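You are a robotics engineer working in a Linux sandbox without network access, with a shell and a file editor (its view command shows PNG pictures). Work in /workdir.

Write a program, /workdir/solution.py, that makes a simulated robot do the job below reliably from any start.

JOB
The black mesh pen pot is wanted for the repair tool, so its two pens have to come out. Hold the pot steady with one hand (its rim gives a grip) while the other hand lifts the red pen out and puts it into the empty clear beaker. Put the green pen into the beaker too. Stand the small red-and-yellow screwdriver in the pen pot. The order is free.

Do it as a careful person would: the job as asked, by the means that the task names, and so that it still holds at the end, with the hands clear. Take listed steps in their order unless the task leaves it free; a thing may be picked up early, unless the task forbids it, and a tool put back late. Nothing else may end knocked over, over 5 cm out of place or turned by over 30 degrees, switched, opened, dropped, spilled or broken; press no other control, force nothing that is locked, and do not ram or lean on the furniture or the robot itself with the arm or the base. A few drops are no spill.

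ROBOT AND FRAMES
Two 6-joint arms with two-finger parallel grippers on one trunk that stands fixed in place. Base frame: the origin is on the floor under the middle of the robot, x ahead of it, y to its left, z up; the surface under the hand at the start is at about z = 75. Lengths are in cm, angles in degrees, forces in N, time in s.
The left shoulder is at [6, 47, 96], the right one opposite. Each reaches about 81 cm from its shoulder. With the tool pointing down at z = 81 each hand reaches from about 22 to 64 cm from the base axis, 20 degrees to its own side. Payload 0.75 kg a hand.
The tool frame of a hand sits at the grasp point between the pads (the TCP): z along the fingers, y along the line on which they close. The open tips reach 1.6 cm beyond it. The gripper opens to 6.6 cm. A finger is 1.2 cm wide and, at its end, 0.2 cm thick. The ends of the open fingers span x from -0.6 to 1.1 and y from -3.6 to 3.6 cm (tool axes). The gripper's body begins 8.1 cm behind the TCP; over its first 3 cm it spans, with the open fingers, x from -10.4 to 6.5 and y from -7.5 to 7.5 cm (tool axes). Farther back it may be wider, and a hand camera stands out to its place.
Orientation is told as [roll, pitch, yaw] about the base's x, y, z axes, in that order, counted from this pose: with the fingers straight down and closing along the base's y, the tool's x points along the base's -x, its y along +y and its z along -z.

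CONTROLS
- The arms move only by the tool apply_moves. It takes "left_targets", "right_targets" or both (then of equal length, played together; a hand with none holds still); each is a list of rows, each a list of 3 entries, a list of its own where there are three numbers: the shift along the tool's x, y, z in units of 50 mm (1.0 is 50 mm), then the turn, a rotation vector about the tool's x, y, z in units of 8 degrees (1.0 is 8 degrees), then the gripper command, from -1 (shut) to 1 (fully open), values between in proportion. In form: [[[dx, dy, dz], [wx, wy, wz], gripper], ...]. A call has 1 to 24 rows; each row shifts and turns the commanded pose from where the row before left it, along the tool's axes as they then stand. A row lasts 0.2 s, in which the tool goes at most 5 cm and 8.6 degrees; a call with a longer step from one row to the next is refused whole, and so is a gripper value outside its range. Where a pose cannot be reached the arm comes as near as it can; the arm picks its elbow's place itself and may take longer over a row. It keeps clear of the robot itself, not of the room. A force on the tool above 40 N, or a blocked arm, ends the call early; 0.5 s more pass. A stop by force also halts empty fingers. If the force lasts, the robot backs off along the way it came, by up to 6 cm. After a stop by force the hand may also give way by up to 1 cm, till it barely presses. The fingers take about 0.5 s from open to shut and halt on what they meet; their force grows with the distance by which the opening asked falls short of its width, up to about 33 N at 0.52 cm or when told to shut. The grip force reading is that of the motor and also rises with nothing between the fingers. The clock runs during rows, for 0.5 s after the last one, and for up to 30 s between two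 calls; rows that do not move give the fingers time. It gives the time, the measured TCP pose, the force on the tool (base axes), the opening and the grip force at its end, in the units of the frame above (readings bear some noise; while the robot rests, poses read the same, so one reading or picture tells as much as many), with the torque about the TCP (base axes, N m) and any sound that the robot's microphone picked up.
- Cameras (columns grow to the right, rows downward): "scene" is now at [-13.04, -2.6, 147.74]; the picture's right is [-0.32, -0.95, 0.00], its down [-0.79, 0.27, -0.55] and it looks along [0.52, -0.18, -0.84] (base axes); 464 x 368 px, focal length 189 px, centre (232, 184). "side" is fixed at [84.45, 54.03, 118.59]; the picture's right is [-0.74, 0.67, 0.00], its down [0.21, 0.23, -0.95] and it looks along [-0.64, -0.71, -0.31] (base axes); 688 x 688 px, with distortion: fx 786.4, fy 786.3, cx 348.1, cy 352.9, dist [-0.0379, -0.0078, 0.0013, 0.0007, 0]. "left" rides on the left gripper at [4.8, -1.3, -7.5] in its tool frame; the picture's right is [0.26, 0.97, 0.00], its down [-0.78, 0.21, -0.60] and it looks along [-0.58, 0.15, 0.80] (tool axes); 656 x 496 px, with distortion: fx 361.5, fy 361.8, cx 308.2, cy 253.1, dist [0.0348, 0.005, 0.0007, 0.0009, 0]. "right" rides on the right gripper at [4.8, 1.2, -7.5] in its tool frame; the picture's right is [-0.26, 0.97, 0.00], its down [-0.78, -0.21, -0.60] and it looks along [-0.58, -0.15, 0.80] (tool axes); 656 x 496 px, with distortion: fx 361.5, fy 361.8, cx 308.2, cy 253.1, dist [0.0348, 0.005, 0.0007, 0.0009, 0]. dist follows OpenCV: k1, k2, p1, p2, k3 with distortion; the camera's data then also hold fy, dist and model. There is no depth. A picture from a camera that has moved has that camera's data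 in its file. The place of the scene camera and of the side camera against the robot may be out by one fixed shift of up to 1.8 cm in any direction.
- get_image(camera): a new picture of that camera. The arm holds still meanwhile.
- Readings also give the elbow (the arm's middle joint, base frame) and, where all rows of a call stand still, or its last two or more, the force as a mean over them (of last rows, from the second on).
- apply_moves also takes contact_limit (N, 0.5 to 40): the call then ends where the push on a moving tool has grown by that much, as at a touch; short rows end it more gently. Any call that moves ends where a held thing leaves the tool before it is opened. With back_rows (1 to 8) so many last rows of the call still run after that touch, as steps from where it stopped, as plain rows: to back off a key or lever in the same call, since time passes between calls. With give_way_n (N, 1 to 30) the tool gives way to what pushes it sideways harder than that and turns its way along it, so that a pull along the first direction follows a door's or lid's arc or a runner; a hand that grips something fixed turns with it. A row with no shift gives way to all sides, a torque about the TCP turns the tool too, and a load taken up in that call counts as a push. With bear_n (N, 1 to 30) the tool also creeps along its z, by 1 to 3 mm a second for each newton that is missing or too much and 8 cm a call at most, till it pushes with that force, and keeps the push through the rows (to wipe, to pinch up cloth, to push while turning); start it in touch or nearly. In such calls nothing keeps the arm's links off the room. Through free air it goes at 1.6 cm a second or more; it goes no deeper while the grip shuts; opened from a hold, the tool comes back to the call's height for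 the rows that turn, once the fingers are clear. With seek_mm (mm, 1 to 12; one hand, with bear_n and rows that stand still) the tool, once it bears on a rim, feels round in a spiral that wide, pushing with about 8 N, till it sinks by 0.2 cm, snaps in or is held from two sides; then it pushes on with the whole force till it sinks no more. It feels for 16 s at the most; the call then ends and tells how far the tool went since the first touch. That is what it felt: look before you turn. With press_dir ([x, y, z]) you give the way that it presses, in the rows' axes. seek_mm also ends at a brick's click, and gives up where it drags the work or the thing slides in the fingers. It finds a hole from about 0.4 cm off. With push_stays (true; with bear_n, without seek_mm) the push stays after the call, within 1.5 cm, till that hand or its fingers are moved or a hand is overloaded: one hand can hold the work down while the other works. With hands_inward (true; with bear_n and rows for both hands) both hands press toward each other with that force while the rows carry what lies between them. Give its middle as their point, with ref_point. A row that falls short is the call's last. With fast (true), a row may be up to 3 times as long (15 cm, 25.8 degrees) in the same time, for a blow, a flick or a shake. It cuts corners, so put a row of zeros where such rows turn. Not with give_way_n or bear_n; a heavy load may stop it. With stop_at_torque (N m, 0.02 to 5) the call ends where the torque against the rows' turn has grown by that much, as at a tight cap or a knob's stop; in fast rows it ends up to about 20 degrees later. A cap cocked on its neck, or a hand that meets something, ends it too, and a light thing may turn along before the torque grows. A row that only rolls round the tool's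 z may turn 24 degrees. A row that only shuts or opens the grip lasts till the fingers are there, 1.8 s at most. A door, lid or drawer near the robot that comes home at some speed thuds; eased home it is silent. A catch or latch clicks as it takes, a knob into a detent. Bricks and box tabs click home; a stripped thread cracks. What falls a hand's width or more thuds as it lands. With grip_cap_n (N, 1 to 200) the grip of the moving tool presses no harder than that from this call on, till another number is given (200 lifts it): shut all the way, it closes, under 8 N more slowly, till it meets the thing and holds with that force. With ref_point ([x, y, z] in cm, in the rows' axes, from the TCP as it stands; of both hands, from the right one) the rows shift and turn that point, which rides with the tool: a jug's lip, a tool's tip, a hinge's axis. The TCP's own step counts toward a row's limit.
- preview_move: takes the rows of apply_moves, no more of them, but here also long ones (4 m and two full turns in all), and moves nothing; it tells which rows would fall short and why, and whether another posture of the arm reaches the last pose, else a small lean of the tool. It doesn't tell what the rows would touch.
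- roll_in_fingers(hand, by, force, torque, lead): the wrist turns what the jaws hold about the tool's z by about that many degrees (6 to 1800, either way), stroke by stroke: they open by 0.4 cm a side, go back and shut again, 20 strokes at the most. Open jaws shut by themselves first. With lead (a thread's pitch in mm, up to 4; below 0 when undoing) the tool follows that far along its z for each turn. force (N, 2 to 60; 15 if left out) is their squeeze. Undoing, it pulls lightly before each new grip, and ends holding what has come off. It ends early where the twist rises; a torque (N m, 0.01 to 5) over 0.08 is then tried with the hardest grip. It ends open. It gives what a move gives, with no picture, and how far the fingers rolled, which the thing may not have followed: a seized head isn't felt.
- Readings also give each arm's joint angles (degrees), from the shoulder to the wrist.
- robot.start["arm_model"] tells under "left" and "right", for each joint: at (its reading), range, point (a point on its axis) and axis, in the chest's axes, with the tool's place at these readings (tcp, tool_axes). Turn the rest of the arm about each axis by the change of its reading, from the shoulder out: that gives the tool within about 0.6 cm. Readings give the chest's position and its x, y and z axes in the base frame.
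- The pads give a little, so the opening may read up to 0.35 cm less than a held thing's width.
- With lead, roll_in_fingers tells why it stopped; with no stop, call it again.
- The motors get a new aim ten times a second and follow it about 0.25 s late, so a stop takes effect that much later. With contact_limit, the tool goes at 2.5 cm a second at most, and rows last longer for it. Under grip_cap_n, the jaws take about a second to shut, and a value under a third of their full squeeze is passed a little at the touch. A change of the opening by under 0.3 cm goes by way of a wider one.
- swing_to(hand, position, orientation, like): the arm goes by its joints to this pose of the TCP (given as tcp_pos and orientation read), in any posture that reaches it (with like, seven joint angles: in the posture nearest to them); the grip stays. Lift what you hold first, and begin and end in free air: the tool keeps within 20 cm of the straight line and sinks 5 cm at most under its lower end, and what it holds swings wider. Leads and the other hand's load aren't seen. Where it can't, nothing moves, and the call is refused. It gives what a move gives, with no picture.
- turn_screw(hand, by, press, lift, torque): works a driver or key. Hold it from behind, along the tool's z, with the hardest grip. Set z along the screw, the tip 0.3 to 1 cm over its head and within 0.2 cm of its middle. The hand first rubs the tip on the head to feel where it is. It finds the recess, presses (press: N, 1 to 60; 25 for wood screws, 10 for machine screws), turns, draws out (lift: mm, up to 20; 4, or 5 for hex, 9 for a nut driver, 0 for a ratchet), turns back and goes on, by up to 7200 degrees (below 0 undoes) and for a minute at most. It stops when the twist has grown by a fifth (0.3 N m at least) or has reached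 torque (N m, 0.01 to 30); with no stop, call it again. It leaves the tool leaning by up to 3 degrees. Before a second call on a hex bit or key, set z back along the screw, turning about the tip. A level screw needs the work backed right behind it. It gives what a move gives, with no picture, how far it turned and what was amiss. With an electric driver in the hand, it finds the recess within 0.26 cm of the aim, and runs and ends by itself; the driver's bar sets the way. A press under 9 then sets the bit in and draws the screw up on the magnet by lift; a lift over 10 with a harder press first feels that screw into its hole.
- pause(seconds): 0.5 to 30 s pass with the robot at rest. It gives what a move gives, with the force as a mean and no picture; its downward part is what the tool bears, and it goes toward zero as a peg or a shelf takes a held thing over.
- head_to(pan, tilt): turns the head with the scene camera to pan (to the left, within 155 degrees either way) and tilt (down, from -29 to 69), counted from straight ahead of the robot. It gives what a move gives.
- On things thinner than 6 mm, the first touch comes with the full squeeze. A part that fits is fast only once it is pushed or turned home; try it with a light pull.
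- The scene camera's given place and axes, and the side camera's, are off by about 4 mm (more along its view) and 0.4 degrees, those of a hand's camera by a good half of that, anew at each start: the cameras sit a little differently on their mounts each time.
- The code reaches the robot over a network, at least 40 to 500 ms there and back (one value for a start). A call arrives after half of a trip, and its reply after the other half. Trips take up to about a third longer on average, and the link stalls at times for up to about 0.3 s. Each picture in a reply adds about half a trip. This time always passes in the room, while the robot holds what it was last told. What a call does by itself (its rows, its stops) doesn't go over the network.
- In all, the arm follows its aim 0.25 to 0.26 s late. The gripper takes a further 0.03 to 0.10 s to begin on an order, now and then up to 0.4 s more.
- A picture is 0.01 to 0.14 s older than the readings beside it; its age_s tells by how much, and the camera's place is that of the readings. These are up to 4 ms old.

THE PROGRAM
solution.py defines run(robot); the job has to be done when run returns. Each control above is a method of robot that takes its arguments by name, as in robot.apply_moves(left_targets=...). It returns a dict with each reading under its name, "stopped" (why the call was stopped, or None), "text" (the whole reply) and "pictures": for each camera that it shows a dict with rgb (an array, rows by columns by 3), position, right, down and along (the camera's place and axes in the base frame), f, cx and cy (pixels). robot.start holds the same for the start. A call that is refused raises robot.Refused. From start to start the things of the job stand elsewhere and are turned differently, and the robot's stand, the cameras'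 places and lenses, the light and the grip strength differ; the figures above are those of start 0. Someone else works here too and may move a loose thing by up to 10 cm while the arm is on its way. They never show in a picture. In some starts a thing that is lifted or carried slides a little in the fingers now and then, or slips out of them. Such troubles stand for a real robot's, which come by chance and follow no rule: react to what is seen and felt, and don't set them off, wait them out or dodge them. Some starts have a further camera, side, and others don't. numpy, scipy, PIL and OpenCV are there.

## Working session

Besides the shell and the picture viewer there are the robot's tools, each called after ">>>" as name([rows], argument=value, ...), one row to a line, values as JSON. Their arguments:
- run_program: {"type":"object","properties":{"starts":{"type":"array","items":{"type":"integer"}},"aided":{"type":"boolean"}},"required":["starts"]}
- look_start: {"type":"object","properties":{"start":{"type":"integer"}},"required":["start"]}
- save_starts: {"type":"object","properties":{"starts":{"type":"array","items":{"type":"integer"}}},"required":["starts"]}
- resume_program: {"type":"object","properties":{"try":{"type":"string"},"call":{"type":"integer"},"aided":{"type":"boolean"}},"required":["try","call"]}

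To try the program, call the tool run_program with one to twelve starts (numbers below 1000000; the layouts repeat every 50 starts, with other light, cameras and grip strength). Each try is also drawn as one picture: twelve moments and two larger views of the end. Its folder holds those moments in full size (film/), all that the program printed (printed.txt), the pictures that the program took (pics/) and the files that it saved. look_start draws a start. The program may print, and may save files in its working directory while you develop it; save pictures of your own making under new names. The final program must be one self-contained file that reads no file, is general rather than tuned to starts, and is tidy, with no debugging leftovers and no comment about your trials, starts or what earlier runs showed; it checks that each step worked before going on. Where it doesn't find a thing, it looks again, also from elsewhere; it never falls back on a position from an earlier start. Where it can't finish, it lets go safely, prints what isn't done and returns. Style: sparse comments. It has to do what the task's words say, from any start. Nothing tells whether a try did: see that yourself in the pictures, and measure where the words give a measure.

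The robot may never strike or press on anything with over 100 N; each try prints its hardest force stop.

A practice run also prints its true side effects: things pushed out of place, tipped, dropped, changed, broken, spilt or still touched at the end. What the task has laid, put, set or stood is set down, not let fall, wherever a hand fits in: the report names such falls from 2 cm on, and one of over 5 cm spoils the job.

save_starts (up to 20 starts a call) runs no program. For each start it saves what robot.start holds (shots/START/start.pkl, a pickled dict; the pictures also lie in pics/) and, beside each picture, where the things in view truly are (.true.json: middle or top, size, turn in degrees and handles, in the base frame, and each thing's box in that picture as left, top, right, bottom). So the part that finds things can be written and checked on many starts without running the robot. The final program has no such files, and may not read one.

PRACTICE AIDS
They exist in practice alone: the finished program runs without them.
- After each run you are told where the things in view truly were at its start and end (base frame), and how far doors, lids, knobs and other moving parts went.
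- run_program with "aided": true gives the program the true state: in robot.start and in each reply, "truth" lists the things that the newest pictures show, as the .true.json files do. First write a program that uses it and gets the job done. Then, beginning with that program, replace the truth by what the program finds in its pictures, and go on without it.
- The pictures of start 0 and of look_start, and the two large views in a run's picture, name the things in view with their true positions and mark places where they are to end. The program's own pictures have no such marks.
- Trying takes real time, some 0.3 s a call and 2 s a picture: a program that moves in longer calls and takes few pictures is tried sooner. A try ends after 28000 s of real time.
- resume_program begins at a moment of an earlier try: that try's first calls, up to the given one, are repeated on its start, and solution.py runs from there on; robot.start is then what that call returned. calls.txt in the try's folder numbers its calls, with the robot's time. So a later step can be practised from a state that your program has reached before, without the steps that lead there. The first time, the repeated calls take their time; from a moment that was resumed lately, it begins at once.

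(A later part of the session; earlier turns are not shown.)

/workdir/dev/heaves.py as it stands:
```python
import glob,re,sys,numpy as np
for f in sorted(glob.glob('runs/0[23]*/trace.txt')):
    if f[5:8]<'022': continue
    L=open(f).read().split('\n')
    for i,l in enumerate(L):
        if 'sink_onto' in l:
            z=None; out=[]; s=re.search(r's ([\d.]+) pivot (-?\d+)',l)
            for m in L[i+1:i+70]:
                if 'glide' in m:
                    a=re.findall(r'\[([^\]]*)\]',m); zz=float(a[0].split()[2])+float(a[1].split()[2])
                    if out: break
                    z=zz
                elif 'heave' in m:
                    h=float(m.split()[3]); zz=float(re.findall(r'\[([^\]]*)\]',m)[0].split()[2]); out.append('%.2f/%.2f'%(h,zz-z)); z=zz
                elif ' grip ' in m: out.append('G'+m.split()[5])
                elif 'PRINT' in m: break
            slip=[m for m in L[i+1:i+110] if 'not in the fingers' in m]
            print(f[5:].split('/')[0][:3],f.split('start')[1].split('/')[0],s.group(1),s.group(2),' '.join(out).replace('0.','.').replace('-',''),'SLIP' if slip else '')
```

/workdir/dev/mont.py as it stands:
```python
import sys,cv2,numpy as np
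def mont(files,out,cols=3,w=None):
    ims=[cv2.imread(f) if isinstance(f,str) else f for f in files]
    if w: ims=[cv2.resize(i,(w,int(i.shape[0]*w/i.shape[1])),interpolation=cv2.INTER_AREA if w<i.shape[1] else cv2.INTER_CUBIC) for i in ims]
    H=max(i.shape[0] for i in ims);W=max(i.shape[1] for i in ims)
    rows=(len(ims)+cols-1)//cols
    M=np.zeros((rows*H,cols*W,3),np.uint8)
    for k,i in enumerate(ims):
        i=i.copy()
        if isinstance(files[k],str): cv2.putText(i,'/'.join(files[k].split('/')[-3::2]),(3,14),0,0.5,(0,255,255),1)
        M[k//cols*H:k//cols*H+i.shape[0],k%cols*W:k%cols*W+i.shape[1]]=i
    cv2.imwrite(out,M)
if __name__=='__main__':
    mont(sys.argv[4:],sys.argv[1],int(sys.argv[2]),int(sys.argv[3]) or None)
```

>>> run_program(starts=[104,106,107,108,113,114], aided=true)

```text
start 104: the program ran to its end; ended at 429 s after 203 calls; force stops 0; side effects: none; picture: runs/038_start104/film.png
truly, at the start (base frame, cm): pen pot middle [26.8, -6.3, 79.9], turned -83.0 degrees; pen middle [26.1, -7.2, 81.4], turned -82.0 degrees; beaker top [30.6, 15.4, 75.4], turned -26.0 degrees; pen middle [27.9, -6.9, 81.4], turned -86.0 degrees; red screwdriver middle [53.1, -12.2, 75.7], turned -151.0 degrees; pen pot top [26.8, -6.3, 75.4], turned -83.0 degrees; lab beaker middle [30.4, 15.5, 79.7], turned -26.0 degrees; thumb stick middle [42.6, -2.0, 78.2], turned to -0.0 degrees (shut 0.0, open 20.0); pair of tweezers middle [43.2, -19.9, 75.5], turned -134.0 degrees; tweezer leg middle [42.8, -21.1, 75.5], turned to -0.0 degrees (shut 0.0, open 4.0); ribbon cable middle [45.4, -4.3, 77.7], turned to 0.1 degrees (shut 0.0, open 50.0); ribbon loop middle [47.1, -5.3, 78.1], turned to -0.0 degrees (shut 0.0, open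 50.0); thumb stick middle [48.7, 1.1, 78.3], turned to -0.0 degrees (shut 0.0, open 20.0); swivel cap middle [47.9, -15.1, 75.8], turned to -0.0 degrees (shut 0.0, open 360.0); flex contact pad middle [49.6, -7.7, 78.3], turned to 1.5 degrees (shut 0.0, open 50.0); worn battery pack middle [41.8, -4.4, 75.3], turned -34.0 degrees
truly, at the end (base frame, cm): pen pot middle [27.3, -6.3, 79.9], turned -76.0 degrees; pen middle [29.9, 14.8, 81.5], turned -108.0 degrees; beaker top [30.6, 15.5, 75.4], turned -26.0 degrees; pen middle [31.0, 14.5, 81.7], turned -113.0 degrees; red screwdriver middle [26.6, -5.7, 80.3], turned 173.0 degrees; pen pot top [27.3, -6.3, 75.4], turned -76.0 degrees; cordless soldering iron middle [42.8, 41.7, 76.2], turned -90.0 degrees; soldering tray middle [46.5, 41.0, 75.7], turned -90.0 degrees; green circuit board middle [49.2, 36.0, 75.6], turned -90.0 degrees; tweezer leg middle [42.8, -21.1, 75.5], turned to -0.0 degrees (shut 0.0, open 4.0); pair of tweezers middle [43.2, -19.9, 75.5], turned -134.0 degrees; lab beaker middle [30.5, 15.6, 79.7], turned -26.0 degrees; inner frame middle [49.3, -19.3, 75.7], turned -123.0 degrees; swivel cap middle [24.0, -5.4, 85.6], turned to -0.1 degrees (shut 0.0, open 360.0); test key middle [58.7, -47.4, 76.8], slid to -0.0 (shut 0.0, open 0.2); red circuit board middle [41.5, -57.0, 75.3], turned -90.0 degrees
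truly, parts that move: thumb stick turns from 0 (shut) to 20 (open) degrees: -0 at the start, -0 to -0 on the way, -0 at the end; tweezer leg turns from 0 (shut) to 4 (open) degrees: -0 at the start, -0 to -0 on the way, -0 at the end; ribbon cable turns from 0 (shut) to 50 (open) degrees: 0.1 at the start, 0.1 to 0.1 on the way, 0.1 at the end; ribbon loop turns from 0 (shut) to 50 (open) degrees: -0 at the start, -0 to -0 on the way, -0 at the end; thumb stick turns from 0 (shut) to 20 (open) degrees: -0 at the start, -0 to -0 on the way, -0 at the end; swivel cap turns from 0 (shut) to 360 (open) degrees: -0 at the start, -0.1 to 0.6 on the way, -0.1 at the end; flex contact pad turns from 0 (shut) to 50 (open) degrees: 1.5 at the start, 1.5 to 1.5 on the way, 1.5 at the end; flex tail turns from 0 (shut) to 50 (open) degrees: -0 at the start, -0 to -0 on the way, -0 at the end
36 Setback: the green pen is not where it was.
55 Setback: the fingers missed the red pen.
97 Setback: the green pen is not where it was.
170 Setback: the pen pot is not under the hand.
181 Setback: the pen pot is not under the hand.
203 Done: both pens are in the beaker and the screwdriver stands in the pen pot.

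start 106: the program ran to its end; ended at 548 s after 236 calls; force stops 0; side effects: none; picture: runs/038_start106/film.png
truly, at the start (base frame, cm): pen pot middle [27.6, -15.7, 79.9], turned 71.0 degrees; pen middle [28.6, -15.3, 81.4], turned 72.0 degrees; beaker top [25.1, 6.0, 75.4], turned 100.0 degrees; pen middle [26.9, -14.7, 81.4], turned 68.0 degrees; red screwdriver middle [53.1, -12.2, 75.7], turned -151.0 degrees; pen pot top [27.6, -15.7, 75.4], turned 71.0 degrees; thumb stick middle [42.6, -2.0, 78.2], turned to -0.0 degrees (shut 0.0, open 20.0); lab beaker middle [25.1, 5.8, 79.7], turned 100.0 degrees; ribbon cable middle [45.4, -4.3, 77.7], turned to 0.1 degrees (shut 0.0, open 50.0); thumb stick middle [48.7, 1.1, 78.3], turned to -0.0 degrees (shut 0.0, open 20.0); ribbon loop middle [47.1, -5.3, 78.1], turned to -0.0 degrees (shut 0.0, open 50.0); opened gamepad middle [46.6, -1.7, 76.6], turned -90.0 degrees; worn battery pack middle [41.8, -4.4, 75.3], turned -34.0 degrees; flex tail middle [52.3, -2.4, 78.4], turned to -0.0 degrees (shut 0.0, open 50.0); flex contact pad middle [49.6, -7.7, 78.3], turned to 1.5 degrees (shut 0.0, open 50.0); key board middle [50.6, -4.1, 77.2], turned -90.0 degrees
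truly, at the end (base frame, cm): pen pot middle [27.0, -15.4, 79.9], turned 75.0 degrees; pen middle [27.2, 6.1, 82.3], turned -18.0 degrees; beaker top [25.1, 6.0, 75.4], turned 100.0 degrees; pen middle [23.5, 4.2, 82.4], turned -165.0 degrees; red screwdriver middle [27.0, -15.0, 80.2], turned 146.0 degrees; pen pot top [27.0, -15.4, 75.4], turned 75.0 degrees; swivel cap middle [24.6, -13.4, 85.4], turned to -0.2 degrees (shut 0.0, open 360.0); cordless soldering iron middle [42.8, 41.7, 76.2], turned -90.0 degrees; soldering tray middle [46.5, 41.0, 75.7], turned -90.0 degrees; green circuit board middle [49.2, 36.0, 75.6], turned -90.0 degrees; tweezer leg middle [42.8, -21.1, 75.5], turned to -0.0 degrees (shut 0.0, open 4.0); pair of tweezers middle [43.2, -19.9, 75.5], turned -134.0 degrees; inner frame middle [49.3, -19.3, 75.7], turned -123.0 degrees; blue circuit board middle [58.5, 39.0, 75.3], turned -90.0 degrees; test key middle [58.7, -47.4, 76.8], slid to -0.0 (shut 0.0, open 0.2); red circuit board middle [41.5, -57.0, 75.3], turned -90.0 degrees
truly, parts that move: thumb stick turns from 0 (shut) to 20 (open) degrees: -0 at the start, -0 to -0 on the way, -0 at the end; ribbon cable turns from 0 (shut) to 50 (open) degrees: 0.1 at the start, 0.1 to 0.1 on the way, 0.1 at the end; thumb stick turns from 0 (shut) to 20 (open) degrees: -0 at the start, -0 to -0 on the way, -0 at the end; ribbon loop turns from 0 (shut) to 50 (open) degrees: -0 at the start, -0 to -0 on the way, -0 at the end; flex tail turns from 0 (shut) to 50 (open) degrees: -0 at the start, -0 to -0 on the way, -0 at the end; flex contact pad turns from 0 (shut) to 50 (open) degrees: 1.5 at the start, 1.5 to 1.5 on the way, 1.5 at the end; tweezer leg turns from 0 (shut) to 4 (open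) degrees: -0 at the start, -0 to -0 on the way, -0 at the end; iron's power key slides from 0 (shut) to 2 (open) mm: -0 at the start, -0 to -0 on the way, -0 at the end
42 Setback: something is in the way of the left hand.
57 Setback: the red pen is not where it was.
73 Setback: something is in the way of the left hand.
87 Setback: the red pen is not where it was.
95 Setback: the red pen is not where it was.
115 Setback: the fingers missed the red pen.
236 Done: both pens are in the beaker and the screwdriver stands in the pen pot.

start 107: the program ran to its end; ended at 325 s after 159 calls; force stops 0; side effects: none; picture: runs/038_start107/film.png
truly, at the start (base frame, cm): pen pot middle [28.4, -13.5, 79.9], turned -70.0 degrees; pen middle [27.9, -14.5, 81.4], turned -69.0 degrees; beaker top [23.5, 18.3, 75.4], turned 47.0 degrees; pen middle [29.6, -13.8, 81.4], turned -73.0 degrees; red screwdriver middle [53.1, -12.2, 75.7], turned -151.0 degrees; pen pot top [28.4, -13.5, 75.4], turned -70.0 degrees; lab beaker middle [23.4, 18.2, 79.7], turned 47.0 degrees; thumb stick middle [42.6, -2.0, 78.2], turned to -0.0 degrees (shut 0.0, open 20.0); ribbon cable middle [45.4, -4.3, 77.7], turned to 0.1 degrees (shut 0.0, open 50.0); thumb stick middle [48.7, 1.1, 78.3], turned to -0.0 degrees (shut 0.0, open 20.0); worn battery pack middle [41.8, -4.4, 75.3], turned -34.0 degrees; opened gamepad middle [46.6, -1.7, 76.6], turned -90.0 degrees; ribbon loop middle [47.1, -5.3, 78.1], turned to -0.0 degrees (shut 0.0, open 50.0); pair of tweezers middle [43.2, -19.9, 75.5], turned -134.0 degrees; tweezer leg middle [42.8, -21.1, 75.5], turned to -0.0 degrees (shut 0.0, open 4.0); flex tail middle [52.3, -2.4, 78.4], turned to -0.0 degrees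 (shut 0.0, open 50.0)
truly, at the end (base frame, cm): pen pot middle [28.5, -13.6, 79.9], turned -70.0 degrees; pen middle [22.2, 17.7, 81.5], turned -109.0 degrees; beaker top [23.5, 18.4, 75.4], turned 48.0 degrees; pen middle [24.1, 17.0, 81.9], turned -82.0 degrees; red screwdriver middle [28.5, -14.2, 79.9], turned 104.0 degrees; pen pot top [28.5, -13.6, 75.4], turned -70.0 degrees; cordless soldering iron middle [42.8, 41.7, 76.2], turned -90.0 degrees; swivel cap middle [27.7, -10.9, 84.7], turned to 2.5 degrees (shut 0.0, open 360.0); soldering tray middle [46.5, 41.0, 75.7], turned -90.0 degrees; green circuit board middle [49.2, 36.0, 75.6], turned -90.0 degrees; tweezer leg middle [42.8, -21.1, 75.5], turned to -0.0 degrees (shut 0.0, open 4.0); pair of tweezers middle [43.2, -19.9, 75.5], turned -134.0 degrees; lab beaker middle [23.4, 18.2, 79.7], turned 48.0 degrees; inner frame middle [49.3, -19.3, 75.7], turned -123.0 degrees; test key middle [58.7, -47.4, 76.8], slid to -0.0 (shut 0.0, open 0.2); blue circuit board middle [58.5, 39.0, 75.3], turned -90.0 degrees
truly, parts that move: thumb stick turns from 0 (shut) to 20 (open) degrees: -0 at the start, -0 to -0 on the way, -0 at the end; ribbon cable turns from 0 (shut) to 50 (open) degrees: 0.1 at the start, 0.1 to 0.1 on the way, 0.1 at the end; thumb stick turns from 0 (shut) to 20 (open) degrees: -0 at the start, -0 to -0 on the way, -0 at the end; ribbon loop turns from 0 (shut) to 50 (open) degrees: -0 at the start, -0 to -0 on the way, -0 at the end; tweezer leg turns from 0 (shut) to 4 (open) degrees: -0 at the start, -0 to -0 on the way, -0 at the end; flex tail turns from 0 (shut) to 50 (open) degrees: -0 at the start, -0 to -0 on the way, -0 at the end; flex contact pad turns from 0 (shut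) to 50 (open) degrees: 1.5 at the start, 1.5 to 1.5 on the way, 1.5 at the end; iron's power key slides from 0 (shut) to 2 (open) mm: -0 at the start, -0 to -0 on the way, -0 at the end
159 Done: both pens are in the beaker and the screwdriver stands in the pen pot.

start 108: the program ran to its end; ended at 310 s after 150 calls; force stops 0; side effects: none; picture: runs/038_start108/film.png
truly, at the start (base frame, cm): pen pot middle [24.5, -5.3, 79.9], turned -62.0 degrees; pen middle [24.1, -6.4, 81.4], turned -61.0 degrees; beaker top [37.9, 13.0, 75.4], turned 30.0 degrees; pen middle [25.7, -5.4, 81.4], turned -65.0 degrees; red screwdriver middle [58.1, -7.2, 75.7], turned -151.0 degrees; pen pot top [24.5, -5.3, 75.4], turned -62.0 degrees; lab beaker middle [37.7, 12.9, 79.7], turned 30.0 degrees; thumb stick middle [47.6, 3.0, 78.2], turned to -0.0 degrees (shut 0.0, open 20.0); ribbon cable middle [50.4, 0.7, 77.7], turned to 0.1 degrees (shut 0.0, open 50.0); worn battery pack middle [46.8, 0.6, 75.3], turned -34.0 degrees; thumb stick middle [53.7, 6.1, 78.3], turned to -0.0 degrees (shut 0.0, open 20.0); ribbon loop middle [52.1, -0.3, 78.1], turned to -0.0 degrees (shut 0.0, open 50.0); opened gamepad middle [51.6, 3.3, 76.6], turned -90.0 degrees; flex contact pad middle [54.6, -2.7, 78.3], turned to 1.5 degrees (shut 0.0, open 50.0); flex tail middle [57.3, 2.6, 78.4], turned to -0.0 degrees (shut 0.0, open 50.0); key board middle [55.6, 0.9, 77.2], turned -90.0 degrees
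truly, at the end (base frame, cm): pen pot middle [24.7, -5.7, 79.9], turned -57.0 degrees; pen middle [38.0, 11.1, 82.0], turned -114.0 degrees; beaker top [37.9, 13.0, 75.4], turned 30.0 degrees; pen middle [37.5, 12.3, 81.5], turned -117.0 degrees; red screwdriver middle [24.2, -5.0, 80.2], turned 123.0 degrees; pen pot top [24.7, -5.7, 75.4], turned -57.0 degrees; cordless soldering iron middle [47.8, 46.7, 76.2], turned -90.0 degrees; lab beaker middle [37.7, 12.9, 79.7], turned 30.0 degrees; green circuit board middle [54.2, 41.0, 75.6], turned -90.0 degrees; soldering tray middle [51.5, 46.0, 75.7], turned -90.0 degrees; red circuit board middle [46.5, -52.0, 75.3], turned -90.0 degrees; tweezer leg middle [47.8, -16.1, 75.5], turned to -0.0 degrees (shut 0.0, open 4.0); pair of tweezers middle [48.2, -14.9, 75.5], turned -134.0 degrees; swivel cap middle [22.8, -2.8, 85.6], turned to -1.3 degrees (shut 0.0, open 360.0); test key middle [63.7, -42.4, 76.8], slid to -0.0 (shut 0.0, open 0.2)
truly, parts that move: thumb stick turns from 0 (shut) to 20 (open) degrees: -0 at the start, -0 to -0 on the way, -0 at the end; ribbon cable turns from 0 (shut) to 50 (open) degrees: 0.1 at the start, 0.1 to 0.1 on the way, 0.1 at the end; thumb stick turns from 0 (shut) to 20 (open) degrees: -0 at the start, -0 to -0 on the way, -0 at the end; ribbon loop turns from 0 (shut) to 50 (open) degrees: -0 at the start, -0 to -0 on the way, -0 at the end; flex contact pad turns from 0 (shut) to 50 (open) degrees: 1.5 at the start, 1.5 to 1.5 on the way, 1.5 at the end; flex tail turns from 0 (shut) to 50 (open) degrees: -0 at the start, -0 to -0 on the way, -0 at the end; tweezer leg turns from 0 (shut) to 4 (open) degrees: -0 at the start, -0 to -0 on the way, -0 at the end; test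 key slides from 0 (shut) to 2 (open) mm: -0 at the start, -0 to -0 on the way, -0 at the end
150 Done: both pens are in the beaker and the screwdriver stands in the pen pot.

start 113: the program ran to its end; ended at 304 s after 147 calls; force stops 0; side effects: none; picture: runs/038_start113/film.png
truly, at the start (base frame, cm): pen pot middle [29.8, 5.8, 79.9], turned -91.0 degrees; pen middle [28.9, 5.1, 81.4], turned -90.0 degrees; beaker top [30.7, 16.2, 75.4], turned -76.0 degrees; pen middle [30.8, 5.1, 81.4], turned -94.0 degrees; red screwdriver middle [53.1, -12.2, 75.7], turned -151.0 degrees; pen pot top [29.8, 5.8, 75.4], turned -91.0 degrees; lab beaker middle [30.7, 16.4, 79.7], turned -76.0 degrees; thumb stick middle [42.6, -2.0, 78.2], turned to -0.0 degrees (shut 0.0, open 20.0); ribbon cable middle [45.4, -4.3, 77.7], turned to 0.1 degrees (shut 0.0, open 50.0); worn battery pack middle [41.8, -4.4, 75.3], turned -34.0 degrees; ribbon loop middle [47.1, -5.3, 78.1], turned to -0.0 degrees (shut 0.0, open 50.0); thumb stick middle [48.7, 1.1, 78.3], turned to -0.0 degrees (shut 0.0, open 20.0); flex contact pad middle [49.6, -7.7, 78.3], turned to 1.5 degrees (shut 0.0, open 50.0); pair of tweezers middle [43.2, -19.9, 75.5], turned -134.0 degrees; opened gamepad middle [46.6, -1.7, 76.6], turned -90.0 degrees; tweezer leg middle [42.8, -21.1, 75.5], turned to -0.0 degrees (shut 0.0, open 4.0)
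truly, at the end (base frame, cm): pen pot middle [29.8, 6.0, 79.9], turned -85.0 degrees; pen middle [30.7, 15.2, 81.5], turned -112.0 degrees; beaker top [30.7, 16.2, 75.4], turned -76.0 degrees; pen middle [29.7, 15.6, 81.6], turned -105.0 degrees; red screwdriver middle [29.6, 6.9, 80.2], turned 149.0 degrees; pen pot top [29.8, 6.0, 75.4], turned -85.0 degrees; cordless soldering iron middle [42.8, 41.7, 76.2], turned -90.0 degrees; soldering tray middle [46.5, 41.0, 75.7], turned -90.0 degrees; green circuit board middle [49.2, 36.0, 75.6], turned -90.0 degrees; lab beaker middle [30.6, 16.4, 79.7], turned -76.0 degrees; tweezer leg middle [42.8, -21.1, 75.5], turned to -0.0 degrees (shut 0.0, open 4.0); pair of tweezers middle [43.2, -19.9, 75.5], turned -134.0 degrees; swivel cap middle [27.3, 8.3, 85.5], turned to -0.2 degrees (shut 0.0, open 360.0); inner frame middle [49.3, -19.3, 75.7], turned -123.0 degrees; red circuit board middle [41.5, -57.0, 75.3], turned -90.0 degrees; test key middle [58.7, -47.4, 76.8], slid to -0.0 (shut 0.0, open 0.2)
truly, parts that move: thumb stick turns from 0 (shut) to 20 (open) degrees: -0 at the start, -0 to -0 on the way, -0 at the end; ribbon cable turns from 0 (shut) to 50 (open) degrees: 0.1 at the start, 0.1 to 0.1 on the way, 0.1 at the end; ribbon loop turns from 0 (shut) to 50 (open) degrees: -0 at the start, -0 to -0 on the way, -0 at the end; thumb stick turns from 0 (shut) to 20 (open) degrees: -0 at the start, -0 to -0 on the way, -0 at the end; flex contact pad turns from 0 (shut) to 50 (open) degrees: 1.5 at the start, 1.5 to 1.5 on the way, 1.5 at the end; tweezer leg turns from 0 (shut) to 4 (open) degrees: -0 at the start, -0 to -0 on the way, -0 at the end; flex tail turns from 0 (shut) to 50 (open) degrees: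 -0 at the start, -0 to -0 on the way, -0 at the end; flex cable turns from 0 (shut) to 50 (open) degrees: -0 at the start, -0 to -0 on the way, -0 at the end
147 Done: both pens are in the beaker and the screwdriver stands in the pen pot.

start 114: the program ran to its end; ended at 523 s after 233 calls; force stops 0; side effects: none; picture: runs/038_start114/film.png
truly, at the start (base frame, cm): pen pot middle [27.4, -17.4, 79.9], turned -29.0 degrees; pen middle [27.6, -18.5, 81.4], turned -29.0 degrees; beaker top [29.7, 10.1, 75.4], turned -119.0 degrees; pen middle [28.5, -16.9, 81.4], turned -32.0 degrees; red screwdriver middle [58.1, -17.2, 75.7], turned -151.0 degrees; pen pot top [27.4, -17.4, 75.4], turned -29.0 degrees; lab beaker middle [29.8, 10.3, 79.7], turned -119.0 degrees; thumb stick middle [47.6, -7.0, 78.2], turned to -0.0 degrees (shut 0.0, open 20.0); worn battery pack middle [46.8, -9.4, 75.3], turned -34.0 degrees; ribbon cable middle [50.4, -9.3, 77.7], turned to 0.1 degrees (shut 0.0, open 50.0); thumb stick middle [53.7, -3.9, 78.3], turned to -0.0 degrees (shut 0.0, open 20.0); opened gamepad middle [51.6, -6.6, 76.6], turned -90.0 degrees; ribbon loop middle [52.1, -10.3, 78.1], turned to -0.0 degrees (shut 0.0, open 50.0); flex contact pad middle [54.6, -12.6, 78.3], turned to 1.5 degrees (shut 0.0, open 50.0); pair of tweezers middle [48.2, -24.9, 75.5], turned -134.0 degrees; tweezer leg middle [47.8, -26.1, 75.5], turned to -0.0 degrees (shut 0.0, open 4.0)
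truly, at the end (base frame, cm): pen pot middle [27.8, -17.9, 79.9], turned -37.0 degrees; pen middle [31.0, 9.2, 81.7], turned -94.0 degrees; beaker top [29.7, 10.1, 75.4], turned -119.0 degrees; pen middle [29.7, 8.7, 81.8], turned -83.0 degrees; red screwdriver middle [27.5, -17.2, 80.2], turned 117.0 degrees; swivel cap middle [26.3, -14.8, 85.6], turned to -0.8 degrees (shut 0.0, open 360.0); iron's power key middle [47.8, 36.6, 77.2], slid to -0.0 (shut 0.0, open 0.2); cordless soldering iron middle [47.8, 36.7, 76.2], turned -90.0 degrees; pair of tweezers middle [48.2, -24.9, 75.5], turned -134.0 degrees; tweezer leg middle [47.8, -26.1, 75.5], turned to -0.0 degrees (shut 0.0, open 4.0); soldering tray middle [51.5, 36.0, 75.7], turned -90.0 degrees; green circuit board middle [54.2, 31.0, 75.6], turned -90.0 degrees; inner frame middle [54.3, -24.3, 75.7], turned -123.0 degrees; lab beaker middle [29.8, 10.2, 79.7], turned -119.0 degrees; flex contact pad middle [54.6, -12.6, 78.3], turned to 1.5 degrees (shut 0.0, open 50.0); ribbon loop middle [52.1, -10.3, 78.1], turned to -0.0 degrees (shut 0.0, open 50.0)
truly, parts that move: thumb stick turns from 0 (shut) to 20 (open) degrees: -0 at the start, -0 to -0 on the way, -0 at the end; ribbon cable turns from 0 (shut) to 50 (open) degrees: 0.1 at the start, 0.1 to 0.1 on the way, 0.1 at the end; thumb stick turns from 0 (shut) to 20 (open) degrees: -0 at the start, -0 to -0 on the way, -0 at the end; ribbon loop turns from 0 (shut) to 50 (open) degrees: -0 at the start, -0 to -0 on the way, -0 at the end; flex contact pad turns from 0 (shut) to 50 (open) degrees: 1.5 at the start, 1.5 to 1.5 on the way, 1.5 at the end; tweezer leg turns from 0 (shut) to 4 (open) degrees: -0 at the start, -0 to -0 on the way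, -0 at the end; flex tail turns from 0 (shut) to 50 (open) degrees: -0 at the start, -0 to -0 on the way, -0 at the end; swivel cap turns from 0 (shut) to 360 (open) degrees: -0 at the start, -0.8 to -0 on the way, -0.8 at the end
53 Setback: the fingers missed the green pen.
66 Setback: something is in the way of the right hand.
103 Setback: the green pen came along with the red pen.
116 Setback: something is in the way of the right hand.
233 Done: both pens are in the beaker and the screwdriver stands in the pen pot.
```

```bash
cd /workdir; python dev/heaves.py | tail -6; awk '$1>=160 && $1<=196' runs/038_start104/trace.txt | grep -v glide | cut -c1-170
```

```text
038 104 9.4 67 .76/.81 .20/.07 .20/.29 .13/.00 G1.11 2.20/1.79 
038 106 9.6 -68 .80/.66 .20/.28 .20/.02 .20/.25 .13/.09 .10/.06 G1.08 2.20/1.80 
038 107 9.6 68 .74/.69 .20/.27 .20/.12 .18/.18 .10/.16 G1.1 2.20/1.93 
038 108 9.6 65 .81/.70 .20/.30 .20/.00 .20/.41 G1.16 2.20/2.27 
038 113 9.5 68 .85/.67 .20/.11 .20/.17 .20/.44 G1.1 2.20/2.01 
038 114 9.5 -68 .74/.59 .20/.27 .20/.33 .11/.03 G1.12 2.20/1.97 
160 stand right
161     held screwdriver cover 277 s 9.4 pv 67
163     pen pot  q [0.49] of 94 [27.1  -5.62 75.02] d [-0.42  0.34 -0.14] tilt [-0.7  1.8  0. ]
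163     pen pot wide q [0.46] of 93 [27.02 -5.41 74.87] d [-0.49  0.55 -0.13] tilt [-0.3  1.6 -0.1]
165     pen pot  q [0.63] of 106 [27.1  -5.86 75.27] d [-0.42  0.1   0.11] tilt [-1.  -0.7  0.3]
165     held screwdriver cover 264 s 9.4 pv 67
166 close_in right cost 0.8  
167     held screwdriver cover 263 s 9.4 pv 67
167     pen pot  q [0.] of 0 [27.1  -5.86 75.13] d [0. 0. 0.] tilt [-0.7 -0.5  0.2]
170     pen pot  q [0.49] of 55 [27.05 -5.87 75.01] d [-0.04 -0.01 -0.13] tilt [ 1.  -0.5  0.7]
170 PRINT Setback: the pen pot is not under the hand.
171 stand right
172     held screwdriver cover 261 s 9.4 pv 67
174     pen pot  q [0.34] of 113 [27.33 -5.4  75.34] d [0.24 0.46 0.21] tilt [-0.3 -1.7  2. ]
174     pen pot wide q [0.43] of 99 [27.51 -5.6  74.89] d [ 0.42  0.27 -0.11] tilt [-0.1  1.5 -0.3]
176     pen pot  q [0.83] of 106 [27.35 -6.   75.41] d [ 0.25 -0.14  0.28] tilt [-1.1 -0.  -0.1]
176     held screwdriver cover 270 s 9.4 pv 67
177 close_in right cost 0.9  
178     held screwdriver cover 260 s 9.4 pv 67
178     pen pot  q [0.] of 0 [27.35 -6.   75.2 ] d [0. 0. 0.] tilt [-0.8 -0.  -0.1]
181     pen pot  q [0.48] of 52 [27.39 -5.98 76.07] d [0.04 0.02 0.87] tilt [ 1.2 -0.3  0.7]
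181 PRINT Setback: the pen pot is not under the hand.
182 stand right
183     held screwdriver cover 260 s 9.4 pv 67
185     pen pot  q [0.54] of 91 [27.53 -5.82 75.2 ] d [ 0.18  0.18 -0.01] tilt [-0.9 -0.9  0.7]
185     held screwdriver cover 271 s 9.4 pv 67
186 close_in right cost 0.8  
187     held screwdriver cover 261 s 9.4 pv 67
187     pen pot  q [0.] of 0 [27.53 -5.82 75.1 ] d [0. 0. 0.] tilt [-0.6 -0.6  0.5]
192     pen pot  q [0.51] of 58 [27.55 -6.07 76.13] d [ 0.02 -0.25  1.03] tilt [ 0.8 -1.   1.3]
```

```bash
cd /workdir; awk '$1>=28 && $1<=135' runs/038_start106/trace.txt | grep -E 'pick|PRINT|grip|track|hold_pot|release' | cut -c1-130
```

```text
29       grip right 0 gap 0.65 22.8
32 pick left red pen cost 6.0 s 11.7 pivot 8
34     track 2 red pen q 0.94 tool shift [-0.02  0.11  0.12]
34     track 1 red pen q 0.96 tool shift [-0.    0.    0.02]
36     track 2 red pen q 0.91 tool shift [-0.04  0.   -0.03]
36     track 1 red pen q 0.92 tool shift [-0.   -0.01  0.01]
41     track 2 red pen q 0.91 tool shift [0.   0.03 0.02]
41     track 1 red pen q 0.91 tool shift [-0. -0. -0.]
42 PRINT Setback: something is in the way of the left hand.
45 pick left red pen cost 7.4 s 12.2 pivot 14
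49     track 2 red pen q 0.23 tool shift [0.18 0.25 0.15]
49     track 1 red pen q 0.36 tool shift [-0.06  0.02  0.04]
51     track 2 red pen q 0.4 tool shift [-0.22  0.02  0.29]
51     track 1 red pen q 0.58 tool shift [-0.01 -0.01  0.01]
53     track 2 red pen q 0.44 tool shift [ 0.32 -0.04 -0.04]
53     track 1 red pen q 0.64 tool shift [ 0.   -0.01 -0.  ]
57 PRINT Setback: the red pen is not where it was.
61 pick left red pen cost 8.3 s 11.7 pivot 12
64     track 2 red pen q 0.69 tool shift [ 0.16 -0.06  0.25]
64     track 1 red pen q 0.67 tool shift [0.02 0.05 0.01]
66     track 2 red pen q 0.66 tool shift [ 0.04 -0.02 -0.03]
66     track 1 red pen q 0.66 tool shift [ 0.    0.02 -0.  ]
70     track 2 red pen q 0.69 tool shift [-0.19  0.02 -0.12]
70     track 1 red pen q 0.64 tool shift [-0.    0.01  0.02]
73 PRINT Setback: something is in the way of the left hand.
77 pick left red pen cost 4.8 s 12.2 pivot 17
79     track 2 red pen q 0.38 tool shift [0.52 0.08 0.17]
79     track 1 red pen q 0.6 tool shift [0.02 0.   0.01]
81     track 2 red pen q 0.3 tool shift [-0.55 -0.25 -0.01]
81     track 1 red pen q 0.54 tool shift [-0.05 -0.03  0.02]
83     track 2 red pen q 0.21 tool shift [ 0.17  0.14 -0.05]
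83     track 1 red pen q 0.43 tool shift [-0.04 -0.02  0.03]
87 PRINT Setback: the red pen is not where it was.
93 pick left red pen cost 3.9 s 12.0 pivot 12
95     track 2 red pen q 0.24 tool shift [ 0.22  0.07 -0.  ]
95     track 1 red pen q 0.26 tool shift [0.02 0.01 0.  ]
95 PRINT Setback: the red pen is not where it was.
97 pick left red pen cost 4.5 s 12.2 pivot 11
99     track 2 red pen q 0.4 tool shift [ 0.26  0.08 -0.  ]
99     track 1 red pen q 0.62 tool shift [-0.01 -0.    0.  ]
101     track 2 red pen q 0.47 tool shift [ 0.03 -0.04  0.06]
101     track 1 red pen q 0.62 tool shift [-0.03 -0.01  0.01]
106     track 2 red pen q 0.42 tool shift [ 0.13 -0.    0.02]
106     track 1 red pen q 0.73 tool shift [-0.   -0.01  0.01]
114       grip left 0 gap 0.0 20.2
115       grip left 1.6 gap 1.61 0.2
115 PRINT Setback: the fingers missed the red pen.
118 pick left red pen cost 4.8 s 12.2 pivot 15
120     track 2 red pen q 0.4 tool shift [-0.15 -0.08  0.02]
120     track 1 red pen q 0.56 tool shift [-0.03 -0.01  0.01]
122     track 2 red pen q 0.4 tool shift [ 0.11  0.04 -0.07]
122     track 1 red pen q 0.61 tool shift [-0.02 -0.01  0.  ]
125     track 2 red pen q 0.44 tool shift [0.18 0.09 0.01]
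125     track 1 red pen q 0.62 tool shift [ 0.  0. -0.]
132       grip left 0 gap 0.74 25.9
```

```bash
cd /workdir; cat src/h_look.py src/e_vessel.py
```

```text
# ---------------------------------------------------------------- looking

ON_TABLE = "table"
TILT_COV = np.eye(3) * (2.3 * DEG) ** 2
# Where the hand cameras are aimed in a search of the bench.
NEAR_SPOTS = [(29, y) for y in (10, -10, 28, -28)] + [(42, y) for y in (15, -15, 35, -35)]
FAR_SPOTS = [(55, -12), (55, 12), (50, -30), (65, -10)]


class Lookout(Bench):
    """Finds the things and keeps track of them."""

    def go(self, arm, q, opening=FULL_GAP, may_displace=True):
        opening = None if arm.load else opening
        try:
            corners = self.route(arm, q, max(arm.gap, opening or 0))
        except NoRoom:
            if not may_displace or self.holder:
                raise
            self.rest(arm.other, may_displace=False)
            corners = self.route(arm, q, max(arm.gap, opening or 0))
        arm.follow(corners, opening)

    def rest(self, arm, may_displace=True):
        waist = -20 * np.sign(arm.shoulder[1])
        q = np.array([waist, -8, 88, 0, 92, waist]) * DEG
        if norm(q - arm.q) > 5 * DEG:
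            self.go(arm, q, arm.opening, may_displace)

    def nearest(self, arms, point):
        """The one of the free arms that is to look at a point; the other makes way."""
        arm = min(arms, key=lambda arm: norm(arm.shoulder - point))
        if len(arms) > 1:
            self.rest(arm.other)
        return arm

    def snap(self, arm):
        picture = self.robot.get_image(camera=arm.name)["pictures"][arm.name]
        return View(picture, arm, arm.other)

    def look_at(self, arm, point, distance, leans, **wishes):
        self.go(arm, self.view_pose(arm, point, distance, leans, **wishes))
        return self.snap(arm)

    def tune(self, arm):
        """Calibrate a hand's camera, over other ground where the fingers do not stand out."""
        picture = self.robot.start["pictures"][arm.name]
        for y in (28, 16, 38, 8):
            if calibrate(arm, picture) > 0.62:
                return
            ground = [29, y * np.sign(arm.shoulder[1]), TABLE]
            picture = self.look_at(arm, ground, 38, (0, 30)).picture
        calibrate(arm, picture)

    def spot_vessel(self, view, arm, vessel, around=None):
        """Fit a vessel where it was seen last, or anywhere in the picture around a point."""
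        guesses = None
        if around is None:
            prior = np.r_[vessel.foot[:2], (TABLE + vessel.foot[2]) / 2, 0.7 * arm.tilt]
            cov = vessel.cov + np.diag([0.5, 0.5, 0.35]) ** 2
        else:
            prior, cov = np.r_[around[:2], TABLE, 0, 0, 0], np.diag([30, 30, 0.45]) ** 2
            grid = np.mgrid[-24:25:3.5, -24:25:3.5].reshape(2, -1).T
            guesses = prior + np.pad(grid, [(0, 0), (0, 4)])
            shown = sample(view.free, view.pixels(guesses[:, :3] + vessel.height * UP)) > 0
            for known in self.vessels:
                if known is not vessel and known.foot is not None:
                    shown &= norm(guesses[:, :3] - known.foot, axis=1) > 6
            guesses = guesses[shown & (guesses[:, 0] > STAND_FRONT)]
            if not len(guesses):
                return False
        x, cov = vessel.fit(view, prior, block_diag(cov, TILT_COV), guesses)
        if vessel.quality < (0.5 if around is None else 0.6):
            return False
        for rod in self.contents(vessel):
            rod.foot = rod.foot + x[:3] - vessel.foot
        vessel.foot, vessel.cov, arm.tilt = x[:3], cov[:3, :3], x[3:]
        return True

    @staticmethod
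    def spot_lying(view, rod, around, within, least=0.53):
        x, quality = rod.fit_lying(view, lambda s: norm(s[:, :2] - around[:2], axis=1) < within)
        rod.place = None
        if quality > least:
            rod.put(x, ON_TABLE)
        return quality if rod.place else 0

    def follow_rod(self, view, arm, rod):
        """Renew the pose of a rod that ought to be about where it was."""
        if rod.place is ON_TABLE:
            ends = rod.at([0, rod.length])
            quality = self.spot_lying(view, rod, rod.at(7), 6, least=0.2)
            if quality < 0.53 and norm(rod.at([0, rod.length]) - ends, axis=1).max() > 2.5:
                rod.put(ends.ravel(), None)
            return rod.place is ON_TABLE
        if not self.spot_vessel(view, arm, rod.place) and rod.place.missing(view, arm.tilt, 45):
            return False
        track(view, self.contents(rod.place), arm.tilt, 0.25)
        return track(view, [rod], arm.tilt, 0.08) > 0.35

    def inspect(self, arm, vessel, lean=60, **wishes):
        """A close picture of a vessel that also renews its place."""
        for _ in range(4):
            mouth = vessel.foot + (vessel.height - (0 if arm.load else 2)) * UP
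            view = self.look_at(arm, mouth, 23 if arm.load else 19, (0, lean), **wishes)
            if self.spot_vessel(view, arm, vessel):
                return view
            if not self.spot_vessel(view, arm, vessel, mouth):
                wishes = {"shunned": [*wishes.get("shunned", []), view.eye - mouth]}
        for rod in self.contents(vessel):
            rod.place = None
        vessel.foot = None
        raise Trouble(f"the {vessel.name} is not where it was")

    def scan(self, arms, spots, level):
        """Yields pictures of spots on the table, each from the nearer free arm."""
        for spot in spots:
            point = np.r_[spot[:2], level]
            arm = self.nearest(arms, point)
            try:
                yield self.look_at(arm, point, 34, (0, 40)), arm, point
            except NoRoom:
                continue

    def find_vessel(self, arms, vessel):
        for view, arm, point in self.scan(arms, NEAR_SPOTS, TABLE + vessel.height):
            if self.spot_vessel(view, arm, vessel, point):
                view = self.look_at(arm, vessel.foot + vessel.height * UP, 22, (0, 50))
                if self.spot_vessel(view, arm, vessel):
                    return
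                vessel.foot = None
        raise NoRoom(f"the {vessel.name} was not found")

    def look_into(self, arm, vessel, rods, least=0.42):
        """Renew the places of those rods that stand in the vessel."""
        shunned, best = [rod.axis for rod in self.contents(vessel)], dict.fromkeys(rods, 0)
        seen = {rod: [rod.axis] for rod in self.contents(vessel) if rod not in self.unconfirmed}
        for lean in (10, 25, 45) if vessel is self.pot else (30, 40, 55):
            view = self.inspect(arm, vessel, lean, shunned=shunned)
            for rod in rods:
                sure = [other for other in rods if other is not rod and best[other] > 0.55]
                x, quality = rod.fit_standing(view, vessel, arm.tilt, sure)
                if rod in seen and quality > least:
                    # A fit that leans another way than before is doubted till it is seen twice.
                    if angle_between(seen[rod], x[3:] - x[:3]).min() > 20 * DEG:
                        quality = least + 0.1 * quality
                    seen[rod].append(x[3:] - x[:3])
                if quality > max(best[rod], least):
                    rod.put(x, vessel)
                    best[rod] = quality
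            if all(quality > least + 0.13 for quality in best.values()):
                return
            shunned.append(view.eye - vessel.foot - 6 * UP)
        for rod in rods:
            rod.place = vessel if best[rod] else None

    def find_rod(self, arms, rod):
        lost = [other for other in self.pens if other.place is None] if rod in self.pens else [rod]
        if rod in self.pens or rod.foot is not None:
            for vessel in self.vessels:
                lost = [other for other in lost if other.place is None]
                self.look_into(self.nearest(arms, vessel.foot), vessel, lost)
                if rod.place:
                    return
        spots = FAR_SPOTS + NEAR_SPOTS
        if rod.foot is not None:
            spots = [rod.foot] + sorted(spots, key=lambda spot: norm(spot - rod.foot[:2]))
        for view, arm, point in self.scan(arms, spots, TABLE):
            if self.spot_lying(view, rod, point, 25, least=0.38):
                if self.spot_lying(self.look_at(arm, rod.at(7), 22, (0, 50)), rod, rod.at(7), 8):
                    return
        raise Trouble(f"the {rod.name} was not found")
class Vessel:
    """A round vessel: its dark rings are (radius, height, half width, half height)."""

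    def __init__(self, name, rim, base, bore, wires):
        self.name, self.rim, self.base, self.bore, self.wires = name, rim, base, bore, wires
        self.radius, self.height = rim[0] + rim[2], rim[1] + rim[3]
        self.foot = self.cov = self.quality = None

    def spheres(self):
        radius = (self.radius - self.bore) / 2
        ring = (self.bore + radius) * heading(np.arange(60) * 6 * DEG)
        return np.c_[self.foot + ring + (self.height - radius) * UP, np.full(60, radius)]

    def outline(self, view, x):
        """Edge pixels for the foot's place x[:3] and the hand's tilt x[3:]."""
        foot, eye = x[:3], view.true_eye(x[3:]) - x[:3]
        radial = heading(np.arange(48) * 7.5 * DEG)
        rings = [(self.rim, 1), (self.rim, -1)] + [(self.base, 1)] * bool(self.base)
        points, inward, hidden = [], [], []
        for ring, side in rings:
            centre = ring[0] * radial + ring[1] * UP
            normal = side * unit(np.cross(centre - eye, np.cross(UP, radial)))
            thickness = norm([ring[2] * dot(normal, radial), ring[3] * normal[:, 2]], 1.3, axis=0)
            points.append(centre + normal * thickness[:, None])
            inward.append(-normal)
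            hidden.append(np.zeros(len(radial), bool))
            if self.base:
                radius, height, a, b = self.base if ring is self.rim else self.rim
                ray = (points[-1] - eye) / np.minimum(points[-1] - eye, -0.1)[:, 2:]
                beyond = norm((eye + ray * (height - eye[2]))[:, :2], axis=1) - radius
                band = a + b * norm(ray[:, :2], axis=1)
                hidden[-1] = (beyond if ring is self.rim else abs(beyond)) < band
        uv, normal = drawn(view, foot + np.vstack(points), np.vstack(inward), x[3:])
        return uv, normal, np.where(np.concatenate(hidden), HIDDEN, DARK)

    def shown(self, view, tilt):
        """How many points of the outline a picture ought to show."""
        uv, _, channel = self.outline(view, np.r_[self.foot, tilt])
        return sample(view.free, uv) @ (channel == DARK)

    def missing(self, view, tilt, least_shown):
        """Whether the last fit found too little for the part of it that ought to show."""
        shown = self.shown(view, tilt)
        return shown > least_shown and self.quality < np.interp(shown, (12, 50), (0, 0.5))

    def fit(self, view, prior, cov, guesses=None):
        """The best fit's parameters and covariance; its quality is kept."""
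        def outline(x):
            return self.outline(view, x)

        def mouth(x):
            return view.pixels(x[:3] + self.height * UP, x[3:])

        def surprise(x):
            return (x - prior) @ stiffness @ (x - prior)

        if guesses is None:
            guesses = np.vstack([prior, RNG.multivariate_normal(prior, cov, 40)])
        scale = view.scale(np.median(guesses, axis=0)[:3] + self.height * UP)
        reach, grain = int(np.clip(2.5 * scale, 20, 36)), np.clip(scale / 18, 0.6, 1.5)
        slope = view.slopes(1.5 * grain, self.wires * scale)[DARK]
        field = np.moveaxis(slope, -1, 0) * view.free / (norm(slope, axis=-1) + 0.03)
        field = np.pad(field, [(0, 0), (reach, reach), (reach, reach)])
        stiffness, starts = np.linalg.inv(cov), []
        for x in guesses:
            uv, normal, channel = outline(x)
            shift, score = best_shift(field, uv[channel == DARK], normal[channel == DARK], reach)
            J = np.stack([(mouth(x + 1e-4 * e) - mouth(x)) / 1e-4 for e in np.eye(6)], 1)
            x = x + cov @ J.T @ np.linalg.solve(J @ cov @ J.T + 0.01 * np.eye(2), shift)
            starts.append((score - 0.3 * surprise(x), x))
        starts = [x for _, x in sorted(starts, key=lambda start: -start[0])[:10]]
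        slopes = view.slopes(1, self.wires * scale)
        fits = [fit_outline(outline, slopes, view.free, x, prior, cov,
                            grain * np.array([7, 5, 3.5, 2.5, 2.5])) for x in starts + [prior]]
        x, cov, matched, visible = max(fits, key=lambda fit: fit[2] - 0.5 * surprise(fit[0]))
        self.quality = matched / max(visible, 50) - 0.012 * max(surprise(x) - 7, 0)
        return x, cov


def pen_pot():
    return Vessel("pen pot", (3.85, 9.45, 0.14, 0.35), (3.88, 0.53, 0.12, 0.53), 3.63, WIRE)


def beaker():
    return Vessel("beaker", (3.45, 9.35, 0.09, 0.14), None, 3.15, 0)
```

```bash
cd /workdir; d=runs/038_start106/ovl; ls $d | tr '\n' ' '; python dev/mont.py /tmp/m.png 4 480 $d/041.jpg $d/045.jpg $d/049.jpg $d/057.jpg $d/070.jpg $d/079.jpg $d/087.jpg $d/106.jpg;  awk '$1>=38 && $1<=49 || $1>=69 && $1<=79' runs/038_start106/trace.txt | cut -c1-150
```

```text
003.jpg 006.jpg 008.jpg 011.jpg 013.jpg 016.jpg 019.jpg 021.jpg 032.jpg 034.jpg 036.jpg 041.jpg 045.jpg 049.jpg 051.jpg 053.jpg 057.jpg 061.jpg 064.jpg 066.jpg 070.jpg 077.jpg 079.jpg 081.jpg 083.jpg 087.jpg 091.jpg 093.jpg 095.jpg 097.jpg 099.jpg 101.jpg 106.jpg 118.jpg 120.jpg 122.jpg 125.jpg 135.jpg 136.jpg 138.jpg 140.jpg 144.jpg 153.jpg 155.jpg 159.jpg 162.jpg 171.jpg 173.jpg 175.jpg 180.jpg 193.jpg 195.jpg 198.jpg 200.jpg 202.jpg 204.jpg 206.jpg 208.jpg 219.jpg 221.jpg 223.jpg 226.jpg 235.jpg 38       glide left [ 29.33 -11.4   90.01] err [ 0.15 -0.06  0.14] F [3.4, -3.5, 6.0] gap 1.61
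39       glide left [ 29.33 -11.4   90.01] err [ 0.1   0.09 -0.34] F [15.8, -30.3, -1.0] gap 1.61
40       glide left [ 29.33 -11.4   90.01] err [-0.08  0.05 -0.13] F [0.7, -1.8, -8.8] gap 1.61
41     pen pot  q [0.83] of 86 [ 27.83 -15.46  75.74] d [ 0.04 -0.01  0.39] tilt [ 1.3 -4.3  1.5]
41     track 2 red pen q 0.91 tool shift [0.   0.03 0.02]
41     track 1 red pen q 0.91 tool shift [-0. -0. -0.]
42       glide left [ 29.26 -11.46  89.18] err [ 0.06 -0.02  0.48] F [2.6, -3.2, 5.8] gap 1.61
42 PRINT Setback: something is in the way of the left hand.
43       glide left [ 29.36 -11.13  91.99] err [-0.12 -0.   -0.57] F [0.7, -1.8, -7.8] gap 1.61
43 look_into left pen pot 
45     pen pot  q [0.88] of 104 [ 27.53 -15.19  75.61] d [-0.3   0.27  0.24] tilt [ 0.2 -4.4  1.2]
45     red pen q 0.86 [ 27.68 -18.07  76.04] [0.07 0.52 0.85]
45     green pen q 0.78 [ 25.78 -17.69  76.05] [0.16 0.51 0.85]
45 pick left red pen cost 7.4 s 12.2 pivot 14
48 close_in left cost 7.4 s 12.2 pivot 14  
49     pen pot  q [0.69] of 77 [ 27.34 -16.25  75.05] d [-0.2  -1.06 -0.26] tilt [-1.1 -4.   0.3]
49     track 2 red pen q 0.23 tool shift [0.18 0.25 0.15]
49     track 1 red pen q 0.36 tool shift [-0.06  0.02  0.04]
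69       glide left [ 29.54 -11.14  90.29] err [ 0.01  0.02 -0.12] F [-10.1, 17.0, 1.0] gap 1.55
70     pen pot  q [0.66] of 84 [ 28.05 -15.38  75.94] d [ 0.04 -0.03  0.45] tilt [ 1.5 -4.7 -1.1]
70     track 2 red pen q 0.69 tool shift [-0.19  0.02 -0.12]
70     track 1 red pen q 0.64 tool shift [-0.    0.01  0.02]
71       glide left [ 29.57 -11.24  90.45] err [-0.06  0.05 -0.1 ] F [-9.9, 17.3, 0.0] gap 1.55
72       glide left [ 29.54 -11.41  89.65] err [-0.05 -0.11  0.19] F [-10.1, 17.1, 2.6] gap 1.55
73       glide left [ 29.57 -11.63  88.96] err [-0.01 -0.17  0.53] F [-8.4, 16.1, 5.2] gap 1.55
73 PRINT Setback: something is in the way of the left hand.
74       glide left [ 29.49 -10.59  92.21] err [-0.17  0.04 -0.65] F [9.2, -18.2, -4.4] gap 1.55
74 look_into left pen pot 
77     pen pot  q [0.88] of 92 [ 27.51 -14.96  75.31] d [-0.54  0.42 -0.16] tilt [-0.1 -4.5 -0.8]
77     red pen q 0.82 [ 27.78 -18.07  75.78] [0.09 0.53 0.84]
77     green pen q 0.91 [ 26.7  -17.88  75.71] [0.1  0.53 0.84]
77 pick left red pen cost 4.8 s 12.2 pivot 17
78 close_in left cost 4.8 s 12.2 pivot 17  
79     pen pot  q [0.61] of 81 [ 27.2  -16.31  75.29] d [-0.3  -1.35  0.14] tilt [-1.2 -4.2 -0.5]
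79     track 2 red pen q 0.38 tool shift [0.52 0.08 0.17]
79     track 1 red pen q 0.6 tool shift [0.02 0.   0.01]
```

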